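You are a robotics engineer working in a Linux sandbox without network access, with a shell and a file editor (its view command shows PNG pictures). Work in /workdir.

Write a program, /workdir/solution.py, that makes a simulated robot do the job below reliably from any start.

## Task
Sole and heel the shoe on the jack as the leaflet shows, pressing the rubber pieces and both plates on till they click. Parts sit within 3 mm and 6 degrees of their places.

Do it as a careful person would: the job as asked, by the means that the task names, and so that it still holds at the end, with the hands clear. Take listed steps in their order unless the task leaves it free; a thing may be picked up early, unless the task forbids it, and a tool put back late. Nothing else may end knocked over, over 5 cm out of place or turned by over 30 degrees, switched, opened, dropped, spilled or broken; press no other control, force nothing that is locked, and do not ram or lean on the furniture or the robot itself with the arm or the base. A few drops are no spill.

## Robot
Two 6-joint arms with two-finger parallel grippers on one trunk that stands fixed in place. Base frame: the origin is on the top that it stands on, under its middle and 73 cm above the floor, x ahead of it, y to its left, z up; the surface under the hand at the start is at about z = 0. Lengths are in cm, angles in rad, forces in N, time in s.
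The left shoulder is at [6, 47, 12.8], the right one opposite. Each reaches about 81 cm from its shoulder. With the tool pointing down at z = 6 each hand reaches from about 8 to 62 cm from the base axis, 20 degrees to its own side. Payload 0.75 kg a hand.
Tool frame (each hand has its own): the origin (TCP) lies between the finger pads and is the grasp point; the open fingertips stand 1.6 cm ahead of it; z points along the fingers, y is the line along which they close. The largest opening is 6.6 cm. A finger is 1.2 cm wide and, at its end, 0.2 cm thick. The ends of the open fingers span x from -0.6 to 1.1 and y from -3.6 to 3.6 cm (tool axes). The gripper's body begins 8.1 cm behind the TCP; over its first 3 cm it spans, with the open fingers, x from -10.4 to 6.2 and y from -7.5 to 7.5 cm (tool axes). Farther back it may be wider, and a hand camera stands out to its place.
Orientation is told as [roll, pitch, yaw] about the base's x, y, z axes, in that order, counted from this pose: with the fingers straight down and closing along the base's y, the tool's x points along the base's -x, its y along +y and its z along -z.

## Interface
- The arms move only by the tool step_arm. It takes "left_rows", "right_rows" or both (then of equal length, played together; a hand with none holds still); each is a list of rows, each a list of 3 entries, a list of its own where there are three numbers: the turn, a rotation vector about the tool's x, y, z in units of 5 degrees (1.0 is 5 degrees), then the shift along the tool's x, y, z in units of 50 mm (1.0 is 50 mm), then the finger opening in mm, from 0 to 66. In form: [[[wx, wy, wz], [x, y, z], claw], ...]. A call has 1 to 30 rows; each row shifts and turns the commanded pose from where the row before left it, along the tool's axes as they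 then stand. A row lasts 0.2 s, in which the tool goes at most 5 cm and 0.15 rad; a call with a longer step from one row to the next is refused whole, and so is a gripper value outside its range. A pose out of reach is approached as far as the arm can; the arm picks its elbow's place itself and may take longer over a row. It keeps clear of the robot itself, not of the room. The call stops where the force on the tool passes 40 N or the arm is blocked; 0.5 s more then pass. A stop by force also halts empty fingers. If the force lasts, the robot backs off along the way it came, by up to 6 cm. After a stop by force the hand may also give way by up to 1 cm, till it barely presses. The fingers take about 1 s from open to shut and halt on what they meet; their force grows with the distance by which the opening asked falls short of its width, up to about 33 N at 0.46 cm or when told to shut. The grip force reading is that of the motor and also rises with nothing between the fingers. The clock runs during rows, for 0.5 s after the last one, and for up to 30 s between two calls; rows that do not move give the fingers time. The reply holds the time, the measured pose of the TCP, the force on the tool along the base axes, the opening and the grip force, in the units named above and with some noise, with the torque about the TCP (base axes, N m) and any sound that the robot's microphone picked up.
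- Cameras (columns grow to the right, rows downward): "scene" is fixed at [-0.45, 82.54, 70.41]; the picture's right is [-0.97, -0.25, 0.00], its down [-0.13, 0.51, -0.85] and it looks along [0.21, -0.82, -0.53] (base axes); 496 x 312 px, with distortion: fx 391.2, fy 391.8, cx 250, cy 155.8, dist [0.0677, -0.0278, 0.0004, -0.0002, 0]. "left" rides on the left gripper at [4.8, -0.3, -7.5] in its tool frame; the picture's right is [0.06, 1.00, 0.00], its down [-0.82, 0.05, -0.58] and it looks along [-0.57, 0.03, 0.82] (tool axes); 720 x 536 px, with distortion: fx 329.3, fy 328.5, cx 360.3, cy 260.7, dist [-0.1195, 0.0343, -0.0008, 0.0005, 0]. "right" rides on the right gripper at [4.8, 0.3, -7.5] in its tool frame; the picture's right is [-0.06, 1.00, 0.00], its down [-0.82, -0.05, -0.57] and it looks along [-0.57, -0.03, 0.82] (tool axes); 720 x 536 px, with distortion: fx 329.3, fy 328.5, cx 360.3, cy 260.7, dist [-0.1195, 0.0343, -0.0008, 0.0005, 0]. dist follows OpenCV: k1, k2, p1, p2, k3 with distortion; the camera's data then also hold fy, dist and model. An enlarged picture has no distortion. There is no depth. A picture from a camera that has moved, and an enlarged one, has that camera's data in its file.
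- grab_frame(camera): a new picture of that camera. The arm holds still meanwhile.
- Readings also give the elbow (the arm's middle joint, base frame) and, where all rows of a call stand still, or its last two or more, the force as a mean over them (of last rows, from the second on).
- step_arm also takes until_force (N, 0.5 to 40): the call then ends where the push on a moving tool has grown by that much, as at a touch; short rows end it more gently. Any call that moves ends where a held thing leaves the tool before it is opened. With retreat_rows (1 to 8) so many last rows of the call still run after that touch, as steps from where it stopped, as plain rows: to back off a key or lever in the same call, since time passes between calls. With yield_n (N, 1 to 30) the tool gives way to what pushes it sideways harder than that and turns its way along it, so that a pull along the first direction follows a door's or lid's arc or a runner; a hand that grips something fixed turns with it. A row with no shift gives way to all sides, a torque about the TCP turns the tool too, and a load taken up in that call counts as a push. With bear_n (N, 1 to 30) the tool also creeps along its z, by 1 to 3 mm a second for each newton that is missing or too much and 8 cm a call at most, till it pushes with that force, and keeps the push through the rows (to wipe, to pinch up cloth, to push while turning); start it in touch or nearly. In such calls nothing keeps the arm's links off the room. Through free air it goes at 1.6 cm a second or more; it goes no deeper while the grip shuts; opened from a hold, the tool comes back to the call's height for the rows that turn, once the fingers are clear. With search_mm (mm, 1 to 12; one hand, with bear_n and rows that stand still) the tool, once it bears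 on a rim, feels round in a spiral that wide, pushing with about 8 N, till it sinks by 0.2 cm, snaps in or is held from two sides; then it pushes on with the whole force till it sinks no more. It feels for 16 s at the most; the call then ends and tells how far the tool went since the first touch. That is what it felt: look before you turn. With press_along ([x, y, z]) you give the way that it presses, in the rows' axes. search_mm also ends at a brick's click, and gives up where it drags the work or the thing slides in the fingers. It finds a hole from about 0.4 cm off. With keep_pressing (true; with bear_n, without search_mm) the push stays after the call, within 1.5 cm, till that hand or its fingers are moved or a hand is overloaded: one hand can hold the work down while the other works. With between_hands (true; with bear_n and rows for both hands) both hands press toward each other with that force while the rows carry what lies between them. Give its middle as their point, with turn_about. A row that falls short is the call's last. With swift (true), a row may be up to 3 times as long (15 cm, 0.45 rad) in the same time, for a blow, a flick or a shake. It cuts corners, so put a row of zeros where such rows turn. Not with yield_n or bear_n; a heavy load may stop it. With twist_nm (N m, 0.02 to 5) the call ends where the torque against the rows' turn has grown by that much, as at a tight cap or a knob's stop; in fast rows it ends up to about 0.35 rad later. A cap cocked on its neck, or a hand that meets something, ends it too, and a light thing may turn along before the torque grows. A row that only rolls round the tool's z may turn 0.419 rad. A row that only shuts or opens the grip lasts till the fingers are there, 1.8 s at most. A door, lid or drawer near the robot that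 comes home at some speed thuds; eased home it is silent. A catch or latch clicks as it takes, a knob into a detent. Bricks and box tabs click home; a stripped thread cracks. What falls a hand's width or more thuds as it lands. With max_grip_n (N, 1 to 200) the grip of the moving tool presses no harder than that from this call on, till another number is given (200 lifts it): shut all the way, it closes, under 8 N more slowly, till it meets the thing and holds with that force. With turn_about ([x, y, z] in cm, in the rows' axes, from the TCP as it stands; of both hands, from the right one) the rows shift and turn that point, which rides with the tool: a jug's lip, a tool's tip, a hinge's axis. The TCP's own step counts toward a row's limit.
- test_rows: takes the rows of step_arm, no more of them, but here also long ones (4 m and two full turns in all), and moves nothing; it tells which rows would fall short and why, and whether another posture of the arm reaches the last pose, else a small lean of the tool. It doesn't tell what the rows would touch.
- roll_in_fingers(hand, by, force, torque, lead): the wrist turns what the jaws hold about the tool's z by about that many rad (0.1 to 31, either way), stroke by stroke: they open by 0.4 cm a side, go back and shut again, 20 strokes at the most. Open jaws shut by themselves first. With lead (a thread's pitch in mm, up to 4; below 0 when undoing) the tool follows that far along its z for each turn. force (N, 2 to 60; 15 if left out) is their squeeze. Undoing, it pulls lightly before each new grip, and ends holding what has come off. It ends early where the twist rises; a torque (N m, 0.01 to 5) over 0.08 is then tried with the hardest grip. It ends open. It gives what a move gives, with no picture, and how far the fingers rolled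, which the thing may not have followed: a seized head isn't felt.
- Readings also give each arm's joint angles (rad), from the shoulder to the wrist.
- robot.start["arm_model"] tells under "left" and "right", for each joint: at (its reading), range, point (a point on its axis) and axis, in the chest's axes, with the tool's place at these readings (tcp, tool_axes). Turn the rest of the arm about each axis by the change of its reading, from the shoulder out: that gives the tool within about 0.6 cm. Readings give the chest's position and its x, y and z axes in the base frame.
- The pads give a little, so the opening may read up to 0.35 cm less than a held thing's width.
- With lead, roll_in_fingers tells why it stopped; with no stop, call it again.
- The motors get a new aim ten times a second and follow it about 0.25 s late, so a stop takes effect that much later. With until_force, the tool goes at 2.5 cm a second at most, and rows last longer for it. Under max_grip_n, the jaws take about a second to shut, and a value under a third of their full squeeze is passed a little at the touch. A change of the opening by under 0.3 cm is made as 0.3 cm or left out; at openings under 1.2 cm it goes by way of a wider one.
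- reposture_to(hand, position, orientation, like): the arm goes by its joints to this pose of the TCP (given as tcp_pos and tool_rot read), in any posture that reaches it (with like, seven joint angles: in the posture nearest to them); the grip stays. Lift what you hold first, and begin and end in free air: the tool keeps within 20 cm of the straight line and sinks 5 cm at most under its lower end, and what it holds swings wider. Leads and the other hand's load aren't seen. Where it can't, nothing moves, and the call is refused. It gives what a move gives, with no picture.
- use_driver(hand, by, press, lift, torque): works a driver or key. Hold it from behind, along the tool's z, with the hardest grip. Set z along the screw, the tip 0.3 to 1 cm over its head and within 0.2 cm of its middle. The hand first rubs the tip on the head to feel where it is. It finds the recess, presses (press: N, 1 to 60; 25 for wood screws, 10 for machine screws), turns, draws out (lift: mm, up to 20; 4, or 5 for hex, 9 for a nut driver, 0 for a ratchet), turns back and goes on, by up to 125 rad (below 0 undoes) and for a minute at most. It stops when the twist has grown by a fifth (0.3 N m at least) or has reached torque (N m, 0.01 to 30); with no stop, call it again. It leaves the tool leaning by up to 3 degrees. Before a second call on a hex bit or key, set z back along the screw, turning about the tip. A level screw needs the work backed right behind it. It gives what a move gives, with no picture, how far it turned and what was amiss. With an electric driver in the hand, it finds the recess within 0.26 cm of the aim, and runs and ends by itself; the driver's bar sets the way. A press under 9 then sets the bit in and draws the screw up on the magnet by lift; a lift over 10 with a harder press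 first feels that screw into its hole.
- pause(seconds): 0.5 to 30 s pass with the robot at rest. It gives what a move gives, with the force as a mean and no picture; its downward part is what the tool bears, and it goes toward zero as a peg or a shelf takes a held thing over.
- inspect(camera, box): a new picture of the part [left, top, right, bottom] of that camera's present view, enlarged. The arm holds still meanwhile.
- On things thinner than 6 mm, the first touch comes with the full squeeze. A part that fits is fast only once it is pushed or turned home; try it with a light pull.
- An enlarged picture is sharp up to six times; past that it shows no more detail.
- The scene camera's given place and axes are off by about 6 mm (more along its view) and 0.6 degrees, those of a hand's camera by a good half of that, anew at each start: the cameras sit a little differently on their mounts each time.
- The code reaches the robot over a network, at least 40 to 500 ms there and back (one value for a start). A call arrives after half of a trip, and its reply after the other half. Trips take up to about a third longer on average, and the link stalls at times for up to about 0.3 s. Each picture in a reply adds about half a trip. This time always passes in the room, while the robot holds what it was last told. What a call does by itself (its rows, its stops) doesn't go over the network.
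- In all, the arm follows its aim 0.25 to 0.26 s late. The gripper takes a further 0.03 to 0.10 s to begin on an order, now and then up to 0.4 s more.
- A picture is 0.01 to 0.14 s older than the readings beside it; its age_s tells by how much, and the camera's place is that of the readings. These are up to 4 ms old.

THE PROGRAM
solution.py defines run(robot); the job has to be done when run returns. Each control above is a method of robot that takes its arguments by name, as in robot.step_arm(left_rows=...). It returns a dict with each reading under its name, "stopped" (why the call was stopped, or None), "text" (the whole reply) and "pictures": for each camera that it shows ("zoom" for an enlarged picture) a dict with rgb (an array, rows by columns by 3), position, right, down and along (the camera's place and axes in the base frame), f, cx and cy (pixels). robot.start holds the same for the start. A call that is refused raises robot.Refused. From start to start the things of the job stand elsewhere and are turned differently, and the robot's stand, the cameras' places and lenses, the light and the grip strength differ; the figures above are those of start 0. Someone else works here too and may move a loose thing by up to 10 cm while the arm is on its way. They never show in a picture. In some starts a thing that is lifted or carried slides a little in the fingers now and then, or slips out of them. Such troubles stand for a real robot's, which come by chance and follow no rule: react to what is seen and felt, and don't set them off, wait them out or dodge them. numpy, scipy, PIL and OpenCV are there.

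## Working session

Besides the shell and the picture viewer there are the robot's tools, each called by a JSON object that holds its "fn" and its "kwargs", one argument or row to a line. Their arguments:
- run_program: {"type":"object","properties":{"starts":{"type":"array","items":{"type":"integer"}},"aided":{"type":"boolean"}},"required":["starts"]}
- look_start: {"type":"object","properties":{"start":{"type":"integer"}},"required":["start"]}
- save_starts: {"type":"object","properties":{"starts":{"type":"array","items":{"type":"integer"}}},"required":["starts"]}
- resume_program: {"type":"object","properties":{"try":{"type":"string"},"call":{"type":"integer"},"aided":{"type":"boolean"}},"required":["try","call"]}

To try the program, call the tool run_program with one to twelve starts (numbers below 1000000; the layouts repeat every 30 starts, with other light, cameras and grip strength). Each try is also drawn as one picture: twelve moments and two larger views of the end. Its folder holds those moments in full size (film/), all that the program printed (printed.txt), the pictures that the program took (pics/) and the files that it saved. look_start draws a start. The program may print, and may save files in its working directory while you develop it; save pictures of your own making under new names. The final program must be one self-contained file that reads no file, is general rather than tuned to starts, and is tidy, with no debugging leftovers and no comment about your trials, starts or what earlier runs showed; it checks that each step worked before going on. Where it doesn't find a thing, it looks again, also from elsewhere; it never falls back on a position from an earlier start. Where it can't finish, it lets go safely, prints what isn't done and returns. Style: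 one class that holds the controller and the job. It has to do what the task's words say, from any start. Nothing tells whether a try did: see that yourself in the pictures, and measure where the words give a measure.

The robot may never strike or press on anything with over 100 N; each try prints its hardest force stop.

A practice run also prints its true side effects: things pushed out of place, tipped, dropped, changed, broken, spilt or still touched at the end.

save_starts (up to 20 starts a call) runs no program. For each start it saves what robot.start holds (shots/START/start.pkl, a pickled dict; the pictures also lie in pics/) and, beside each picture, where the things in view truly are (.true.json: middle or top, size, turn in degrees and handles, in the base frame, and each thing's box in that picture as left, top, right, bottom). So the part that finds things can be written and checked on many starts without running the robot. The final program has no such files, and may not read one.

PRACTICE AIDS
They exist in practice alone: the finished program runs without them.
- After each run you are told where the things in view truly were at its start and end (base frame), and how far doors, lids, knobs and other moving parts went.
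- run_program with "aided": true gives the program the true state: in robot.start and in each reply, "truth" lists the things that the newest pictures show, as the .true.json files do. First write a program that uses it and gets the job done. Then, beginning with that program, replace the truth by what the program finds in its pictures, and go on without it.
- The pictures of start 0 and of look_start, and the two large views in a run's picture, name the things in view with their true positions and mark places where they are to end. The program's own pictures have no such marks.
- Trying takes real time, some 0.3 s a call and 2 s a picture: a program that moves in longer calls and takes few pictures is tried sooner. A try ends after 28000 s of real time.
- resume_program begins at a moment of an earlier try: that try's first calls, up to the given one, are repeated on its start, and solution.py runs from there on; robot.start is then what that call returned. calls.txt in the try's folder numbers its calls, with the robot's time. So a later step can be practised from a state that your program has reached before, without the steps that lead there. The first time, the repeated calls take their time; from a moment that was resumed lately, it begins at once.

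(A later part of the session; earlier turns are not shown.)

```bash
cd /workdir && cat src/e_job2.py | head -330
```

```text
    def forget(self, thing):
        """A thing is not, or no longer, where it was thought to be."""
        self.hints = [hint for hint in self.hints if hint.part.name != thing.part.name
                      or norm(hint.pose[:2, 3] - thing.pose[:2, 3]) > 2.5]
        thing.last, thing.pose, thing.view = thing.pose, None, None

    def look_at(self, target, distance, aslant=0.0):
        """Bring the camera of whichever hand gets there to look at a point; gives that arm, or None."""
        for arm in self.arms if target[1] > 0 else self.arms[::-1]:
            if self.go_look(arm, target, distance, None, aslant):
                return arm
        return None

    def seek_on_shoe(self, thing):
        """Look whether a thing that was lost over the shoe lies on it."""
        part, seat = thing.part, self.shoe @ self.seat_of(thing.part)
        arm = self.look_at(seat[:3, 3], 14 + part.size, 0.25)
        if arm is not None:
            view = self.photo(arm, carry(seat, part.rim + 5 * unit(part.rim * [1, 1, 0])))
            guesses = [(seat, 1.5), (shift(z=1.0) @ seat, 5.0), (shift(*thing.last[:2, 3] - seat[:2, 3], 2.2) @ seat, 5.0)]
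            best = max((recognise(view, part, guess, half) for guess, half in guesses), key=lambda result: result.merit)
            self.say("on shoe", view.n, "merit %.2f colour %.2f" % (best.merit, best.colour), (inv(seat) @ best.pose)[:3, 3])
            # The bare shoe has the outsole's shape and colour, but it shows the shank.
            shank = judge(view, SHANK, self.shoe @ SHANK.seat, [0.01] * 3 + [0.2] * 3, 0.3)
            bare = part is OUTSOLE and shank.colour > 0.3 and under(part, best.pose, [shank.pose[:3, 3]])[0]
            if best.merit > 0.55 and best.colour > 0.3 and best.pose[2, 3] > seat[2, 3] - 2 and not bare:
                absorb(thing, view, best)

    def seek(self, thing):
        """Look for a thing until there is a hint of it: first about where it last was, then all over."""
        if thing.pose is not None:
            return
        spots = [tuple(inv(frame)[:2, 3]) for frame, _ in self.furniture["boards"]] + SPOTS[6:] + SPOTS[:6]
        if thing.last is not None:
            x, y, z = thing.last[:3, 3]
            if z > SEAT_HEIGHT - 2 and gaps(self.furniture["shoe"], np.array([[x, y, SEAT_HEIGHT]]))[0] < 4:
                self.seek_on_shoe(thing)
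                x, y, _ = carry(self.shoe, carry(inv(self.shoe), (x, y, 0)) * [1, 0, 0])
                near = [carry(shift(x, y) @ turn(z=turn_of(self.shoe)[2]), (0, side, 0))[:2] for side in (12, -11)]
            else:
                near = [(x, y)]
            spots = near + sorted(spots, key=lambda spot: norm(np.subtract(spot, (x, y))))
        for spot in spots:
            if thing.pose is not None:
                return
            self.survey([spot])
        if thing.pose is None:
            raise Missing(f"the {thing.part.name} was not found")

    def examine(self, arm, thing, half):
        """Measure a loose thing from where the hand is; false if it is not seen there."""
        part = thing.part
        around = carry(thing.pose, part.rim + half * unit(part.rim * [1, 1, 0]))
        view = self.photo(arm, around) if thing.pose[2, 3] > SEAT_HEIGHT - 3 else self.table_view(arm, around)
        result = recognise(view, part, thing.pose, half)
        self.say("examine", view.n, part.name, "merit %.2f sup %.2f seen %.2f" % (result.merit, result.support, result.seen), result.pose[:3, 3], "slant %.1f" % np.degrees(slant(result.pose)))
        if result.merit > 0.45:
            absorb(thing, view, result)
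            thing.support = result.support
        return result.merit > 0.45

    # ------------------------------------------------------------------------ planning how to hold a thing

    def seat_of(self, part):
        """A part's place in the shoe frame; one with pegs follows the layer that has the holes for them."""
        if not part.pegs:
            return part.seat
        base, _ = footing(self.layers, part)
        return base.pose @ inv(base.part.seat) @ part.seat

    def efforts(self, holds, pose, among, costs=0.0, blocks=None, inertia=0.0, every=False):
        """What each hold of a part at this pose costs each arm on top of some costs; infinite where it cannot be had.

        Only the holds marked in among are looked at. Given blocks, the room for the hand counts too:
        for every hold, or just until the cheapest is known. inertia is the cost of moving the joints there.
        """
        tools = pose @ holds.tool
        costs = np.where(among & (tools[:, 2, 2] < -0.55), costs, np.full((2, 1), np.inf))
        for arm, row in zip(self.arms, costs):
            left = np.isfinite(row)
            if left.any():
                q, above = (self.joints_for(arm, shift(z=height) @ tools[left]) for height in (0, 3))
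                possible = in_range(q, 0.08) & in_range(above, 0.06)
                row[left] += np.where(possible, strain(above) + inertia * norm(above - arm.q, axis=1), np.inf)
        least = np.inf
        for side, k in sorted(np.argwhere(np.isfinite(costs)), key=lambda at: costs[tuple(at)]) if blocks else ():
            if costs[side, k] > least and not every:
                break
            arm, opening = self.arms[side], min(holds.width[k] + 1.0, OPEN)
            sunk = max(-gaps([TABLE] + self.furniture["boards"], carry(tools[k], both_fingers([(0, 0.1, 0)], opening))).min(), 0)
            way = [pose @ holds.gate[k] @ shift(z=-4), shift(z=0.45 + sunk) @ tools[k]]
            way += [shift(z=0.45 + sunk) @ pose @ holds.gate[k]] * bool((holds.gate[k] != holds.tool[k]).any())
            room = min(self.clearance(arm, self.joints_for(arm, tool), blocks, opening, slack=0.8) for tool in way)
            costs[side, k] += 2 * max(1.2 - room, 0) + sunk if room > 0.85 else np.inf
            least = min(least, costs[side, k])
        return costs

    def waysides(self, thing, blocks):
        """Places to put a thing down: its pose when let go, its pose at rest, and whether it is dragged there.

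        A thing that lies on its side or face is let go at such a slant that it falls the right way up.
        """
        part = thing.part
        body = np.vstack([part.rim[::4], part.inner])
        hindrance = min(gaps(blocks, carry(shift(z=0.6) @ thing.pose, body)).min(), 0.0)
        for distance, way in itertools.product((2.5, 5), np.arange(8) * np.pi / 4):
            pose = shift(distance * np.cos(way), distance * np.sin(way)) @ thing.pose
            if part is OUTSOLE and gaps(blocks, carry(shift(z=0.6) @ pose, body)).min() >= hindrance:
                yield pose, pose, True
        slants = [np.eye(4)]
        if min(slant(thing.pose @ twin) for twin in part.twins) > 1.1:
            slants = [turn(*sign * np.array(axis)) for axis in ((0.95, 0), (1.3, 0), (0, 1.3)) for sign in (1, -1)]
        lowered = [shift(z=-carry(lie, np.vstack([part.rim, part.feet]))[:, 2].min()) @ lie
                   for lie in [part.topples @ part.lies[0]] + [lean @ part.lies[0] for lean in slants]]
        others = [entry for entry in blocks if entry is not TABLE]
        for x, y, yaw in itertools.product(range(13, 48, 4), range(-40, 41, 4), np.arange(12) * np.pi / 6):
            place = shift(x, y) @ turn(z=yaw)
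            points = carry(place @ lowered[0], body)
            if points[:, 0].min() > 7 and gaps(others, points).min() > 1.2 + 2 * (len(slants) > 1):
                for lie, twin in itertools.product(lowered[1:], part.twins[:2]):
                    yield place @ lie @ twin, place @ lowered[0], False

    def plan(self, thing, aside=False):
        """The best arm and hold to bring a thing to its seat, or else to a place on the way; None if there is none.

        With aside, the thing is only to be got out of the way.
        """
        part, holds = thing.part, thing.holds
        others = self.standing(thing)
        blocks = [TABLE] + others
        start = self.efforts(holds, thing.pose, holds.up @ thing.pose[2, :3] > 0.55, holds.cost, blocks, 0.04, True)
        if np.isinf(start).all():
            return None
        seats = [self.seat_of(part) @ twin for twin in part.twins]
        ends = np.array([self.efforts(holds, self.shoe @ seat, holds.firm & (holds.up @ seat[2, :3] > 0.9),
                                      blocks=blocks, every=True) for seat in seats])

        def choice(costs, **more):
            side, k = np.unravel_index(costs.argmin(), costs.shape)
            return Record(arm=self.arms[side], tool=holds.tool[k], gate=holds.gate[k], width=holds.width[k],
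                          up=holds.up[k], cost=costs.min(), **more)

        best = min((choice(start + end, seat=seat) for seat, end in zip(seats, ends)), key=lambda plan: plan.cost)
        best.cost = np.inf if aside else best.cost
        onward = holds.cost + ends.min(axis=0)

        def by_way_of(release, rest, dragged, blocks=None):
            first = self.efforts(holds, release, holds.firm | dragged, start, blocks)
            second = self.efforts(holds, rest, holds.up @ rest[2, :3] > 0.55, onward, blocks).min()
            cramped = 0.1 * max(9 - gaps(others, rest[None, :3, 3] + [0, 0, 12])[0], 0)
            return choice(0.5 * first + second + DETOUR + cramped + 0.005 * norm(rest[:3, 3] - thing.pose[:3, 3]),
                          seat=None, goal=release, dragged=dragged)

        if best.cost > DETOUR + 0.3:
            ways = [way for way in self.waysides(thing, blocks) if not aside or norm(way[1][:3, 3] - thing.pose[:3, 3]) > 12]
            for least, k in sorted((by_way_of(*way).cost, k) for k, way in enumerate(ways))[:150]:
                if least > best.cost - 0.1:
                    break
                best = min(best, by_way_of(*ways[k], blocks), key=lambda plan: plan.cost)
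        return best if np.isfinite(best.cost) else None

    # ------------------------------------------------------------------------ taking a thing

    def approach(self, thing, aside):
        """Hover over a thing and measure it from two sides; gives the plan to take it, or None."""
        plan = self.plan(thing, aside)
        if plan is None:
            arm = self.look_at(thing.pose[:3, 3], 14 + thing.part.size, 0.3)
            if arm is not None and self.examine(arm, thing, 2.5):
                plan = self.plan(thing, aside)
            elif not self.neighbours(thing):
                self.forget(thing)
                raise Halt(f"the {thing.part.name} is not where it was")
        for _ in range(3):
            if plan is None:
                break
            arm, before = plan.arm, thing.pose @ plan.tool
            self.say("plan", thing.part.name, arm.name, "cost %.2f" % plan.cost, "tilt %.0f" % np.degrees(np.arccos(-(plan.up @ plan.tool[:3, 2]))), plan.tool[:3, 3], "w %.2f" % plan.width, "" if plan.seat is not None else ("via", plan.goal[:3, 3], plan.dragged))
            self.park(self.other(arm))
            arm.opening = OPEN
            blocks, seen = self.blocks(arm), 0
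            for side in (2.2, -2.2):
                for share, back in ((1, 5), (1, 8), (0, 5), (0, 8)):
                    q = self.joints_for(arm, before @ shift(0, side * share, -back))
                    if in_range(q) and self.clearance(arm, q, blocks, OPEN) > 1.0:
                        self.travel(arm, q)
                        seen += self.examine(arm, thing, 1.0 if seen else 2.5)
                        break
            if not seen:
                self.forget(thing)
                raise Halt(f"the {thing.part.name} is not where it was")
            plan = self.plan(thing, aside)
            if plan is not None and plan.arm is arm and norm(turn_of(inv(before) @ thing.pose @ plan.tool)) < 0.6:
                break
        return plan

    def neighbours(self, thing):
        """The loose things that lie on or against this one, the nearest first."""
        rim = carry(thing.pose, thing.part.rim[::3])
        shares = [(under(other.part, other.pose, rim, 1.0).mean(), other) for other in self.things
                  if other is not thing and other.pose is not None and not other.done]
        return [other for share, other in sorted(shares, key=lambda entry: -entry[0]) if share > 0.1]

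    def pick(self, thing, plan):
        arm, part = plan.arm, thing.part

        def over(height):
            return thing.pose @ shift(*height * plan.up) @ plan.gate

        arm.opening = min(plan.width + 1.0, OPEN)
        self.travel(arm, self.joints_for(arm, over(part.thick + 1.0)))
        before = thing.pose
        if not self.examine(arm, thing, 1.0) or departure(part, thing.pose, before) > 1.5:
            raise Halt(f"the {part.name} has moved")
        thing.pose = min((thing.pose @ twin for twin in part.twins), key=lambda pose: norm(pose - before))
        pivot = over(0)[:3, 3]
        self.settle(arm, over(part.thick + 0.4), pivot, [0.015] * 3 + [0.08, 0.08, 0.3])
        short = self.lower(arm, over(0), True)
        if short < -0.12:
            self.settle(arm, over(0), pivot, [0.03] * 3 + [0.12, 0.12, 0.07], 3)
        astride = short < part.thick - part.bite
        if astride and part.gates:
            self.glide(arm, thing.pose @ plan.tool, 0.6, rest=1, learn=False)
            self.settle(arm, thing.pose @ plan.tool, pivot, [0.04] * 3 + [0.25, 0.25, 0.1], 3)
        tool = self.tool(arm)
        self.say("at part", twist_between(tool, thing.pose @ plan.tool, pivot), arm.force)
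        if astride:
            self.grip(arm, 0.0)
        self.say("gripped", arm.gap, plan.width, twist_between(self.tool(arm), tool, pivot), arm.force)
        if arm.opening > 0 or not max(plan.width - 0.85, 0.1) < arm.gap < plan.width + 0.35:
            thing.view = None
            raise Halt(f"the fingers missed the {part.name}")
        # The closing fingers centre the part and set its sides along their pads.
        pinch = inv(tool) @ thing.pose @ plan.tool
        pinch = shift(pinch[0, 3], 0, pinch[2, 3]) @ turn(y=turn_of(pinch)[1])
        arm.held = Record(thing=thing, part=part, pose=pinch @ inv(plan.tool), width=plan.width, gap=arm.gap,
                          origin=thing.pose, taken=self.tool(arm))
        self.forget(thing)
        lift = 1.0 if plan.seat is None and plan.dragged else 3.3
        rim = carry(thing.last, part.rim)
        nearest = tower_gaps(arm.side, rim).argmin()
        away = unit((rim[nearest] - shoulder(arm.side)) * [1, 1, 0]) * np.clip(1.5 - tower_gaps(arm.side, rim)[nearest], 0, lift)
        self.glide(arm, shift(*lift * unit(thing.last[:3, :3] @ plan.up + [0, 0, 1]) + away) @ self.tool(arm))

    def swivels(self, thing):
        """Ways to turn a thing about its middle by a push at its rim, as (cost, angle, arm, the tool's pose on it, outward)."""
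        part, pose = thing.part, thing.pose
        others = self.standing(thing)
        for angle in (-1.3, -0.9, -0.55, 0.55, 0.9, 1.3):
            swept = np.vstack([carry(pose @ turn(z=angle * share), part.rim[::2] + [0, 0, part.thick]) for share in (0.5, 1)])
            thing.pose = pose @ turn(z=angle)
            plan = self.plan(thing) if gaps(others, swept).min() > 0.2 else None
            thing.pose = pose
            if plan is None:
                continue
            lever = minimum_filter1d(np.cross(part.out, part.rim)[:, 2] * np.sign(angle), 7, mode="wrap")
            for k in np.flatnonzero((lever == maximum_filter1d(lever, 5, mode="wrap")) & (lever > 0.6 * lever.max())):
                touches = touches_at(part.rim[k] + 0.5 * part.out[k] + [0, 0, part.bite], np.arange(-0.6, 0.61, 0.3))
                touches.gate = shift(*0.6 * part.out[k]) @ touches.tool
                outside, costs = touches.tool[:, :3, 2] @ part.out[k] < 0.1, touches.cost
                for share in (1, 0.5, 0):
                    costs = self.efforts(touches, pose @ turn(z=angle * share), outside, costs, [TABLE] + others, every=True)
                side, way = np.unravel_index(costs.argmin(), costs.shape)
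                if np.isfinite(costs.min()):
                    yield Record(cost=plan.cost + 0.2 * costs.min() + 0.3 * abs(angle), angle=angle, arm=self.arms[side],
                                 tool=touches.tool[way], gate=touches.gate[way])

    def swivel(self, thing):
        """Turn a thing that cannot be taken as it lies, with the shut fingertips; gives the arm that did it."""
        push = min(self.swivels(thing), key=lambda way: way.cost, default=None)
        if push is None:
            raise Halt(f"there is no hold on the {thing.part.name}")
        arm, height = push.arm, thing.part.thick + 1.5
        self.say("swivel", arm.name, push.angle, "cost %.2f" % push.cost, push.tool[:3, 3], push.tool[:3, 2])
        self.park(self.other(arm))
        arm.opening = OPEN
        self.travel(arm, self.joints_for(arm, shift(z=height + 1.5) @ thing.pose @ push.gate))
        self.examine(arm, thing, 1.0)
        arm.opening = 0.0
        self.glide(arm, shift(z=height) @ thing.pose @ push.gate, 0.3)
        self.settle(arm, shift(z=height - 0.5) @ thing.pose @ push.gate, carry(thing.pose, push.gate[:3, 3]), [0.05] * 3 + [0.2] * 3)
        self.lower(arm, thing.pose @ push.gate)
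        for angle in np.linspace(0, push.angle, 4):
            self.glide(arm, thing.pose @ turn(z=angle) @ push.tool, 0.4, learn=False)
        thing.pose, thing.view = thing.pose @ turn(z=push.angle), None
        self.glide(arm, thing.pose @ push.gate, learn=False)
        self.glide(arm, shift(z=3) @ self.tool(arm))
        return arm

    def put_down(self, arm, tool, dragged=False):
        """Set the held thing on the table, with the tool at this pose."""
        if dragged:
            self.glide(arm, shift(z=1.0) @ tool)
        else:
            self.travel(arm, self.joints_for(arm, shift(z=2.5) @ tool))
        self.lower(arm, shift(z=0.1) @ tool)

    def let_go(self, arm):
        opening = arm.held.width + 0.55
        thing = self.lose(arm)
        thing.pose = thing.last
        self.grip(arm, opening)
        self.glide(arm, shift(z=1.5) @ self.tool(arm), 1.5)
        arm.opening = OPEN
        self.glide(arm, shift(z=2.5) @ self.tool(arm), 2.0)

    # ------------------------------------------------------------------------ setting it on the shoe

    def check_hold(self, view):
        """Measure how the held part sits in the fingers, where it may have slid or drooped."""
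        arm, held = view.arm, view.arm.held
        own = Record(**{**vars(view), "pose": arm.mount})
        shape = squeezed(held.part, min((arm.gap + 0.09) / held.width, 1.0)) if held.part.soft else held.part
        best = judge(own, shape, held.pose, [0.008, 0.08, 0.03, 0.15, 0.03, 0.04], 0.15)
        if best.support < 0.78:
            spread = [0.02, 0.06, 0.05, 0.3, 0.05, 0.15]
            moves = [turn(y=droop) for droop in np.arange(-0.75, 0.76, 0.6 / max(held.part.size, 6))]
            moves += [shift(x=slide) for slide in np.arange(-1.5, 1.6, 0.3)]
            fits = [judge(own, shape, move @ held.pose, spread, 0.25) for move in moves]
            other = max(fits, key=lambda result: result.support * min(result.seen, 0.15))
            other = polish(own, shape, other, spread) if other.merit > 0 else other
            best = other if other.support > best.support + 0.05 else best
        self.say("hold", view.n, "sup %.2f seen %.2f" % (best.support, best.seen), twist_between(held.pose, best.pose, np.zeros(3)))
        if best.support < 0.5:
            raise Halt(f"the {held.part.name} cannot be made out in the fingers")
        held.pose = best.pose

    def check_shoe(self, view, part, leeway):
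        """Measure the shoe by the layer that a part is to rest on; false if too little of that is seen.
```

```bash
cd /workdir && cat src/e_job2.py | sed -n 330,650p
```

```text
        The layer has play on the pins, so where those are in sight they tell how it lies on them.
        """
        base, model = footing(self.layers, part)
        result = fit(view, model, upright(self.shoe) @ base.pose, [0.002, 0.002, 0.05 * leeway] + [leeway] * 3, 0.1 + 0.6 * leeway)
        self.say("shoe", view.n, "sup %.2f seen %.2f" % (result.support, result.seen), twist_between(self.shoe @ base.pose, result.pose, carry(self.shoe, part.seat[:3, 3])))
        if result.support < 0.55 or result.seen < 0.15:
            return False
        shoe = result.pose @ inv(base.pose)
        if base.part is not SHOE and not part.pegs:
            middle = part.places.mean(axis=0)
            guess = shift(*carry(shoe, middle) - carry(self.shoe, middle)) @ self.shoe
            pins = fit(view, pins_for(part), guess, [0.0005] * 3 + [0.05, 0.05, 0.005], 0.15)
            self.say("   pins", "sup %.2f seen %.2f" % (pins.support, pins.seen), twist_between(shoe, pins.pose, carry(shoe, middle)))
            if pins.support > 0.6 and pins.seen > 0.7:
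                shoe, base.pose = pins.pose, inv(pins.pose) @ result.pose
        self.shoe = shoe
        return True

    def photo_of_seat(self, arm, seat):
        """A picture of the held part and its seat, by which the hold is measured."""
        part = arm.held.part
        place = carry(self.shoe @ seat, part.rim + 2.0 * unit(part.rim * [1, 1, 0]))
        view = self.photo(arm, np.vstack([place, carry(self.tool(arm) @ arm.held.pose, part.rim)]))
        self.check_hold(view)
        hide_part(view, part, view.tool @ arm.held.pose)
        return view

    def look_out(self, arm, seat):
        """Measure the held part and the shoe from where the one does not hide the other, then move over the seat."""
        part, blocks, found = arm.held.part, self.blocks(arm), []
        base, model = footing(self.layers, part)
        shape = sketch(pins=pins_for(part).pins, pieces=[(model, base.pose)])
        points, _, weight = edges(shape, seat[:3, 3] + [0, 0, 12], 300.0)
        weight = weight * np.exp(-np.square(norm(points - seat[:3, 3], axis=1) / (2 + part.size)))
        for x, y, z in itertools.product((-6, -3, 0, 3, 6), (-7, -3.5, 0, 3.5, 7), (0, 3)):
            tool = self.shoe @ shift(x, y, part.entry + 1.7 + z) @ seat @ inv(arm.held.pose)
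            q = self.joints_for(arm, tool)
            if in_range(q, 0.03):
                seen = in_sight(self.imagine(arm, tool), carry(self.shoe, points)) @ weight / weight.sum()
                found.append((0.035 * norm([x, y, z]) - seen, q))
        postures = (q for _, q in sorted(found, key=lambda entry: entry[0])
                    if self.clearance(arm, q, blocks, held=arm.held) > 1.0)
        for q in itertools.islice(postures, 4):
            self.travel(arm, q)
            if self.check_shoe(self.photo_of_seat(arm, seat), part, 0.3):
                self.glide(arm, self.over(arm, seat, part.entry + 1.4), 2.5)
                return
        raise Halt("the shoe was not seen")

    def over(self, arm, seat, height):
        """The tool's pose that brings the held part so high over a seat."""
        tool = self.shoe @ shift(z=height) @ seat @ inv(arm.held.pose)
        if not in_range(self.joints_for(arm, tool), -0.03):
            raise Halt(f"the {arm.held.part.name} cannot be brought to its place as it is held")
        return tool

    def hover(self, arm, seat, height):
        """Bring the held part over a seat, and measure both again until the part has stopped sliding."""
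        for _ in range(3):
            self.glide(arm, self.over(arm, seat, height), rest=2)
            before = arm.held.pose
            self.check_shoe(self.photo_of_seat(arm, seat), arm.held.part, 0.04)
            if departure(arm.held.part, arm.held.pose, before) < 0.4:
                return

    def drop_in(self, arm, seat):
        """Hold a part just over its hollow, true to a fraction of a millimetre."""
        part = arm.held.part
        self.look_out(arm, seat)
        self.hover(arm, seat, part.thick + 0.5)
        tips = carry(seat @ inv(arm.held.pose), [(-0.5, 0, 0), (0.5, 0, 0)])
        height = 0.1 + max(part.thick, (rise(tips[:, 0]) - tips[:, 2]).max())
        miss = self.settle(arm, self.over(arm, seat, height), carry(self.shoe, seat[:3, 3]),
                           [0.02, 0.02, 0.04 / part.size, 0.035, 0.035, 0.08])
        self.say("drop", height, miss)

    def thread(self, arm, seat):
        """Lower the held part onto its pins, or its pegs into their holes, trying a little aside where they miss."""
        part, entry = arm.held.part, arm.held.part.entry
        places = carry(seat @ inv(part.seat), part.places)
        tolerance = [0.02, 0.02, 0.004 if part is OUTSOLE else 0.02, 0.05, 0.05, 0.15]
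        for attempt, aside in enumerate(ASIDES):
            if attempt % 4 == 0:
                self.look_out(arm, seat)
            trial = shift(*aside) @ seat
            self.hover(arm, trial, entry + 0.45)
            pivot = carry(self.shoe, places.mean(axis=0) + [0, 0, entry])
            miss = self.settle(arm, self.over(arm, trial, entry + 0.3), pivot, tolerance, 6)
            self.lower(arm, self.over(arm, trial, max(entry - 0.7, -0.08)))
            view = self.photo_of_seat(arm, seat)
            left = carry(inv(self.shoe) @ view.tool @ arm.held.pose @ inv(seat), places) - places
            self.say("thread", aside, "miss %.1f entry %.2f" % (miss, entry), left.ravel())
            if left[:, 2].max() < entry - 0.2 and np.abs(left[:, :2]).max() < 0.5 and np.ptp(left[:, 2]) < 0.6:
                break
            self.glide(arm, shift(z=entry + 1.0 - left[:, 2].min()) @ self.tool(arm), learn=False)
        else:
            raise Halt(f"the {part.name} did not go onto its pins")
        if entry > 0.7:
            guided = shift(*left.mean(axis=0)[:2] / 2) @ seat
            if part is OUTSOLE:
                self.glide(arm, self.over(arm, guided, 1.5), learn=False)
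                self.photo_of_seat(arm, seat)
                self.settle(arm, self.over(arm, guided, 1.35), pivot, [0.02, 0.01, 0.003, 0.1, 0.1, 0.2], 4)
            self.lower(arm, self.over(arm, guided, 0.1))
        self.relax(arm)

    # ------------------------------------------------------------------------ making it sit

    def astray(self, thing):
        """How far a thing is from its seat."""
        return departure(thing.part, thing.pose, self.shoe @ self.seat_of(thing.part))

    def inspect_seat(self, arm, thing):
        """Measure how a part lies at its seat, against the shoe in the same picture."""
        part, seat = thing.part, self.shoe @ self.seat_of(thing.part)
        view = self.photo(arm, carry(seat, part.rim + 2.5 * unit(part.rim * [1, 1, 0])))
        spread = [0.02] * 3 + [0.25, 0.25, 0.1]
        shape = Record(**{**vars(part), "thick": 0.0}) if part.sunk else part
        top = shift(z=part.thick - shape.thick)
        result = polish(view, shape, judge(view, shape, seat @ top, spread, 0.3), spread)
        self.say("seat", view.n, part.name, "sup %.2f merit %.2f colour %.2f" % (result.support, result.merit, result.colour))
        if result.support < 0.55 or result.colour < (0.3 if part.sunk else 0.15):
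            self.forget(thing)
            raise Halt(f"the {part.name} is not in its seat")
        thing.pose, thing.view = result.pose @ inv(top), None
        hide_part(view, part, thing.pose)
        self.check_shoe(view, part, 0.15)
        self.say("   lies", twist_between(self.shoe @ self.seat_of(part), thing.pose, seat[:3, 3]), "astray %.2f" % self.astray(thing))

    def poise(self, thing, touches):
        """Bring the best placed hand over a part in its seat, and look at the part from there.

        touches are sets of holds that correspond one by one. Gives the arm and, for each set,
        the tool's pose in the shoe frame.
        """
        seat = self.seat_of(thing.part)
        blocks = [TABLE] + self.standing(thing)
        costs = sum(self.efforts(holds, self.shoe @ seat, holds.up[:, 2] > 0.8, holds.cost, blocks, 0.15, True)
                    for holds in touches)
        side, k = np.unravel_index(costs.argmin(), costs.shape)
        if np.isinf(costs.min()):
            raise Halt(f"the {thing.part.name} cannot be reached in its seat")
        arm, tools = self.arms[side], [seat @ holds.tool[k] for holds in touches]
        self.say("poise", arm.name, "cost %.2f" % costs.min(), tools[0][:3, 2])
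        self.park(self.other(arm))
        arm.opening = OPEN
        self.travel(arm, self.joints_for(arm, self.shoe @ shift(z=3.0) @ tools[0]))
        self.inspect_seat(arm, thing)
        return arm, tools

    def comb(self, thing):
        """Shut the fingers gently just over a seated part's face, which pushes home an edge that stands proud.

        Where they catch the part by both sides, they ease it toward its middle. True once they pass freely.
        """
        part = thing.part
        touches = [holds_of(part, [line], part.thick + 0.14, np.arange(-0.48, 0.5, 0.12)) for line in part.combs]
        arm, tools = self.poise(thing, touches)
        opening, free = min(touches[0].width[0] + 1.6, OPEN), 0
        for tool in itertools.islice(itertools.cycle(tools), 8):
            arm.opening = opening
            self.glide(arm, self.shoe @ shift(z=0.9) @ tool, 1.5, rest=1)
            self.glide(arm, self.shoe @ shift(z=0.1) @ tool, rest=1)
            miss = self.settle(arm, self.shoe @ tool, carry(self.shoe, tool[:3, 3]), [0.012, 0.04, 0.03, 0.1, 0.1, 0.05], 5)
            self.grip(arm, 0.0, max_grip_n=5)
            free = free + 1 if arm.gap < 0.5 else 0
            self.say("comb", "miss %.1f gap" % miss, arm.gap, twist_between(self.shoe @ tool, self.tool(arm), carry(self.shoe, tool[:3, 3])))
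            if not free and part.sunk:
                inward = 0.25 * np.sign(part.seat[0, 3] - tool[0, 3])
                self.glide(arm, self.shoe @ shift(inward, 0, part.slope(tool[0, 3] - part.seat[0, 3]) * inward) @ tool,
                           sway=SWAY, rest=1, learn=False)
            self.grip(arm, opening if not free else arm.gap + 1.0, max_grip_n=200)
            self.glide(arm, shift(z=0.9) @ self.tool(arm), 1.5)
            if free == len(tools):
                break
        arm.opening = OPEN
        self.glide(arm, shift(z=2.2) @ self.tool(arm), 2.0)
        self.inspect_seat(arm, thing)
        return free == len(tools)

    def press(self, thing):
        """Press a part with the shut fingertips, harder step by step and at one spot after another; true if it clicks."""
        part = thing.part
        touches = [touches_at((*spot - part.seat[:2, 3], part.thick), np.arange(-0.24, 0.25, 0.12)) for spot in part.press]
        arm, tools = self.poise(thing, touches)
        self.grip(arm, 0.0)
        for tool, deepest in zip(self.shoe @ tools, (3.0, 4.2, 4.2)):
            self.glide(arm, shift(z=0.9) @ tool, rest=1)
            self.settle(arm, shift(z=0.8) @ tool, tool[:3, 3], [0.03] * 3 + [0.12, 0.12, 0.3])
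            for depth in np.arange(0.2, deepest + 0.1, 0.4):
                moved = self.glide(arm, shift(z=-depth) @ tool, 0.4, learn=False)
                self.say("press", depth, twist_between(tool, self.tool(arm), tool[:3, 3]), arm.force)
                if self.clicked or not moved or norm(self.tool(arm)[:2, 3] - tool[:2, 3]) > 0.8:
                    break
            self.glide(arm, shift(z=1.5) @ tool, 1.5, learn=False)
            if self.clicked:
                break
        arm.opening = OPEN
        self.glide(arm, shift(z=2.0) @ self.tool(arm), 2.0)
        if not self.clicked:
            self.inspect_seat(arm, thing)
        return self.clicked

    def make_fast(self, arm, thing):
        """Finish a part that lies at its seat; true if it then sits as it should."""
        part = thing.part
        if part.press:
            return self.clicked or self.press(thing)
        if part.sunk:
            return self.comb(thing)
        if arm is not None:
            self.inspect_seat(arm, thing)
        if part.combs and self.astray(thing) > 0.35:
            self.comb(thing)
        return self.astray(thing) <= 0.35

    # ------------------------------------------------------------------------ the job

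    def move(self, thing, aside=False):
        """Bring a thing one stage on: to its seat, to where it can be better taken, or out of the way.

        Where another thing lies on it, that one is moved instead. Gives the arm that did it.
        """
        plan = self.approach(thing, aside)
        if not aside and (plan is None or thing.support < 0.72) and thing.pose[2, 3] < SEAT_HEIGHT - 3:
            for other in self.neighbours(thing):
                return self.move(other, True)
        if plan is None:
            return self.swivel(thing)
        # A hold that comes to nothing is less likely to be chosen the next time.
        thing.holds.cost += 0.2 * np.exp(-np.square(thing.holds.tool - plan.tool).sum(axis=(1, 2)))
        self.pick(thing, plan)
        if plan.seat is None:
            self.put_down(plan.arm, plan.goal @ plan.tool, plan.dragged)
        else:
            (self.drop_in if thing.part.sunk else self.thread)(plan.arm, plan.seat)
        self.let_go(plan.arm)
        return plan.arm

    def recover(self):
        """After a halt: put back what is still held, open the hands and lift them clear."""
        for arm in self.arms:
            try:
                if arm.held is not None:
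                    self.glide(arm, shift(z=3) @ self.tool(arm))
                    back = arm.held.origin @ inv(arm.held.pose)
                    self.put_down(arm, back if in_range(self.joints_for(arm, back)) else arm.held.taken)
                    self.let_go(arm)
            except Halt as why:
                self.say("recover", why)
                if arm.held is not None:
                    self.lose(arm)
            try:
                if self.clearance(arm, arm.q, self.blocks(arm)) < 2.5:
                    self.grip(arm, arm.gap + 1.0 if arm.opening == 0 else arm.opening, max_grip_n=200)
                    self.glide(arm, shift(z=3) @ self.tool(arm))
                self.grip(arm, OPEN, max_grip_n=200)
            except Halt as why:
                self.say("recover", why)

    def fit_on(self, thing):
        """Bring a thing to its seat and make it sit, going again from wherever a mishap leaves it."""
        part, unseated, trouble = thing.part, False, None
        self.clicked = False
        for _ in range(14):
            if part.press and self.clicked:
                break
            try:
                self.seek(thing)
                arm = None
                if unseated or self.astray(thing) > 1.2:
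                    arm, unseated = self.move(thing), False
                if self.astray(thing) <= 1.2:
                    if self.make_fast(arm, thing):
                        break
                    unseated = not part.sunk
                    raise Halt(f"the {part.name} does not sit")
            except Halt as why:
                self.say("HALT", why)
                trouble = why
                self.recover()
                if isinstance(why, Missing):
                    self.uncover(why)
        else:
            raise Halt(str(trouble))
        seat = self.seat_of(part)
        thing.done, thing.pose = True, self.shoe @ seat
        if not part.sunk:
            self.layers.append(Record(part=part, pose=seat))

    def uncover(self, why):
        """Only the outsole is large enough to hide a thing; move it once, or else give up."""
        outsole = self.things[LEAFLET_ORDER.index(OUTSOLE)]
        if outsole.done or outsole.pose is None or self.uncovered:
            raise why
        self.uncovered = True
        self.move(outsole, True)

    def get_ready(self):
        self.find_shoe()
        self.learn_arms()
        self.find_leaflet()
        self.find_boards(self.survey(SPOTS[:6]))

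    def work(self):
        try:
            self.get_ready()
            for thing in self.things:
                self.fit_on(thing)
        except Halt as why:
            left = ", ".join(thing.part.name for thing in self.things if not thing.done)
            print(f"Stopped because {why}. Not fitted: {left}.")
        else:
            print("All parts are on the shoe, and the rubber pieces and plates have clicked.")
        self.recover()
        for arm in self.arms:
            try:
                self.park(arm)
            except Halt as why:
                print(f"Not parked: {why}.")
```

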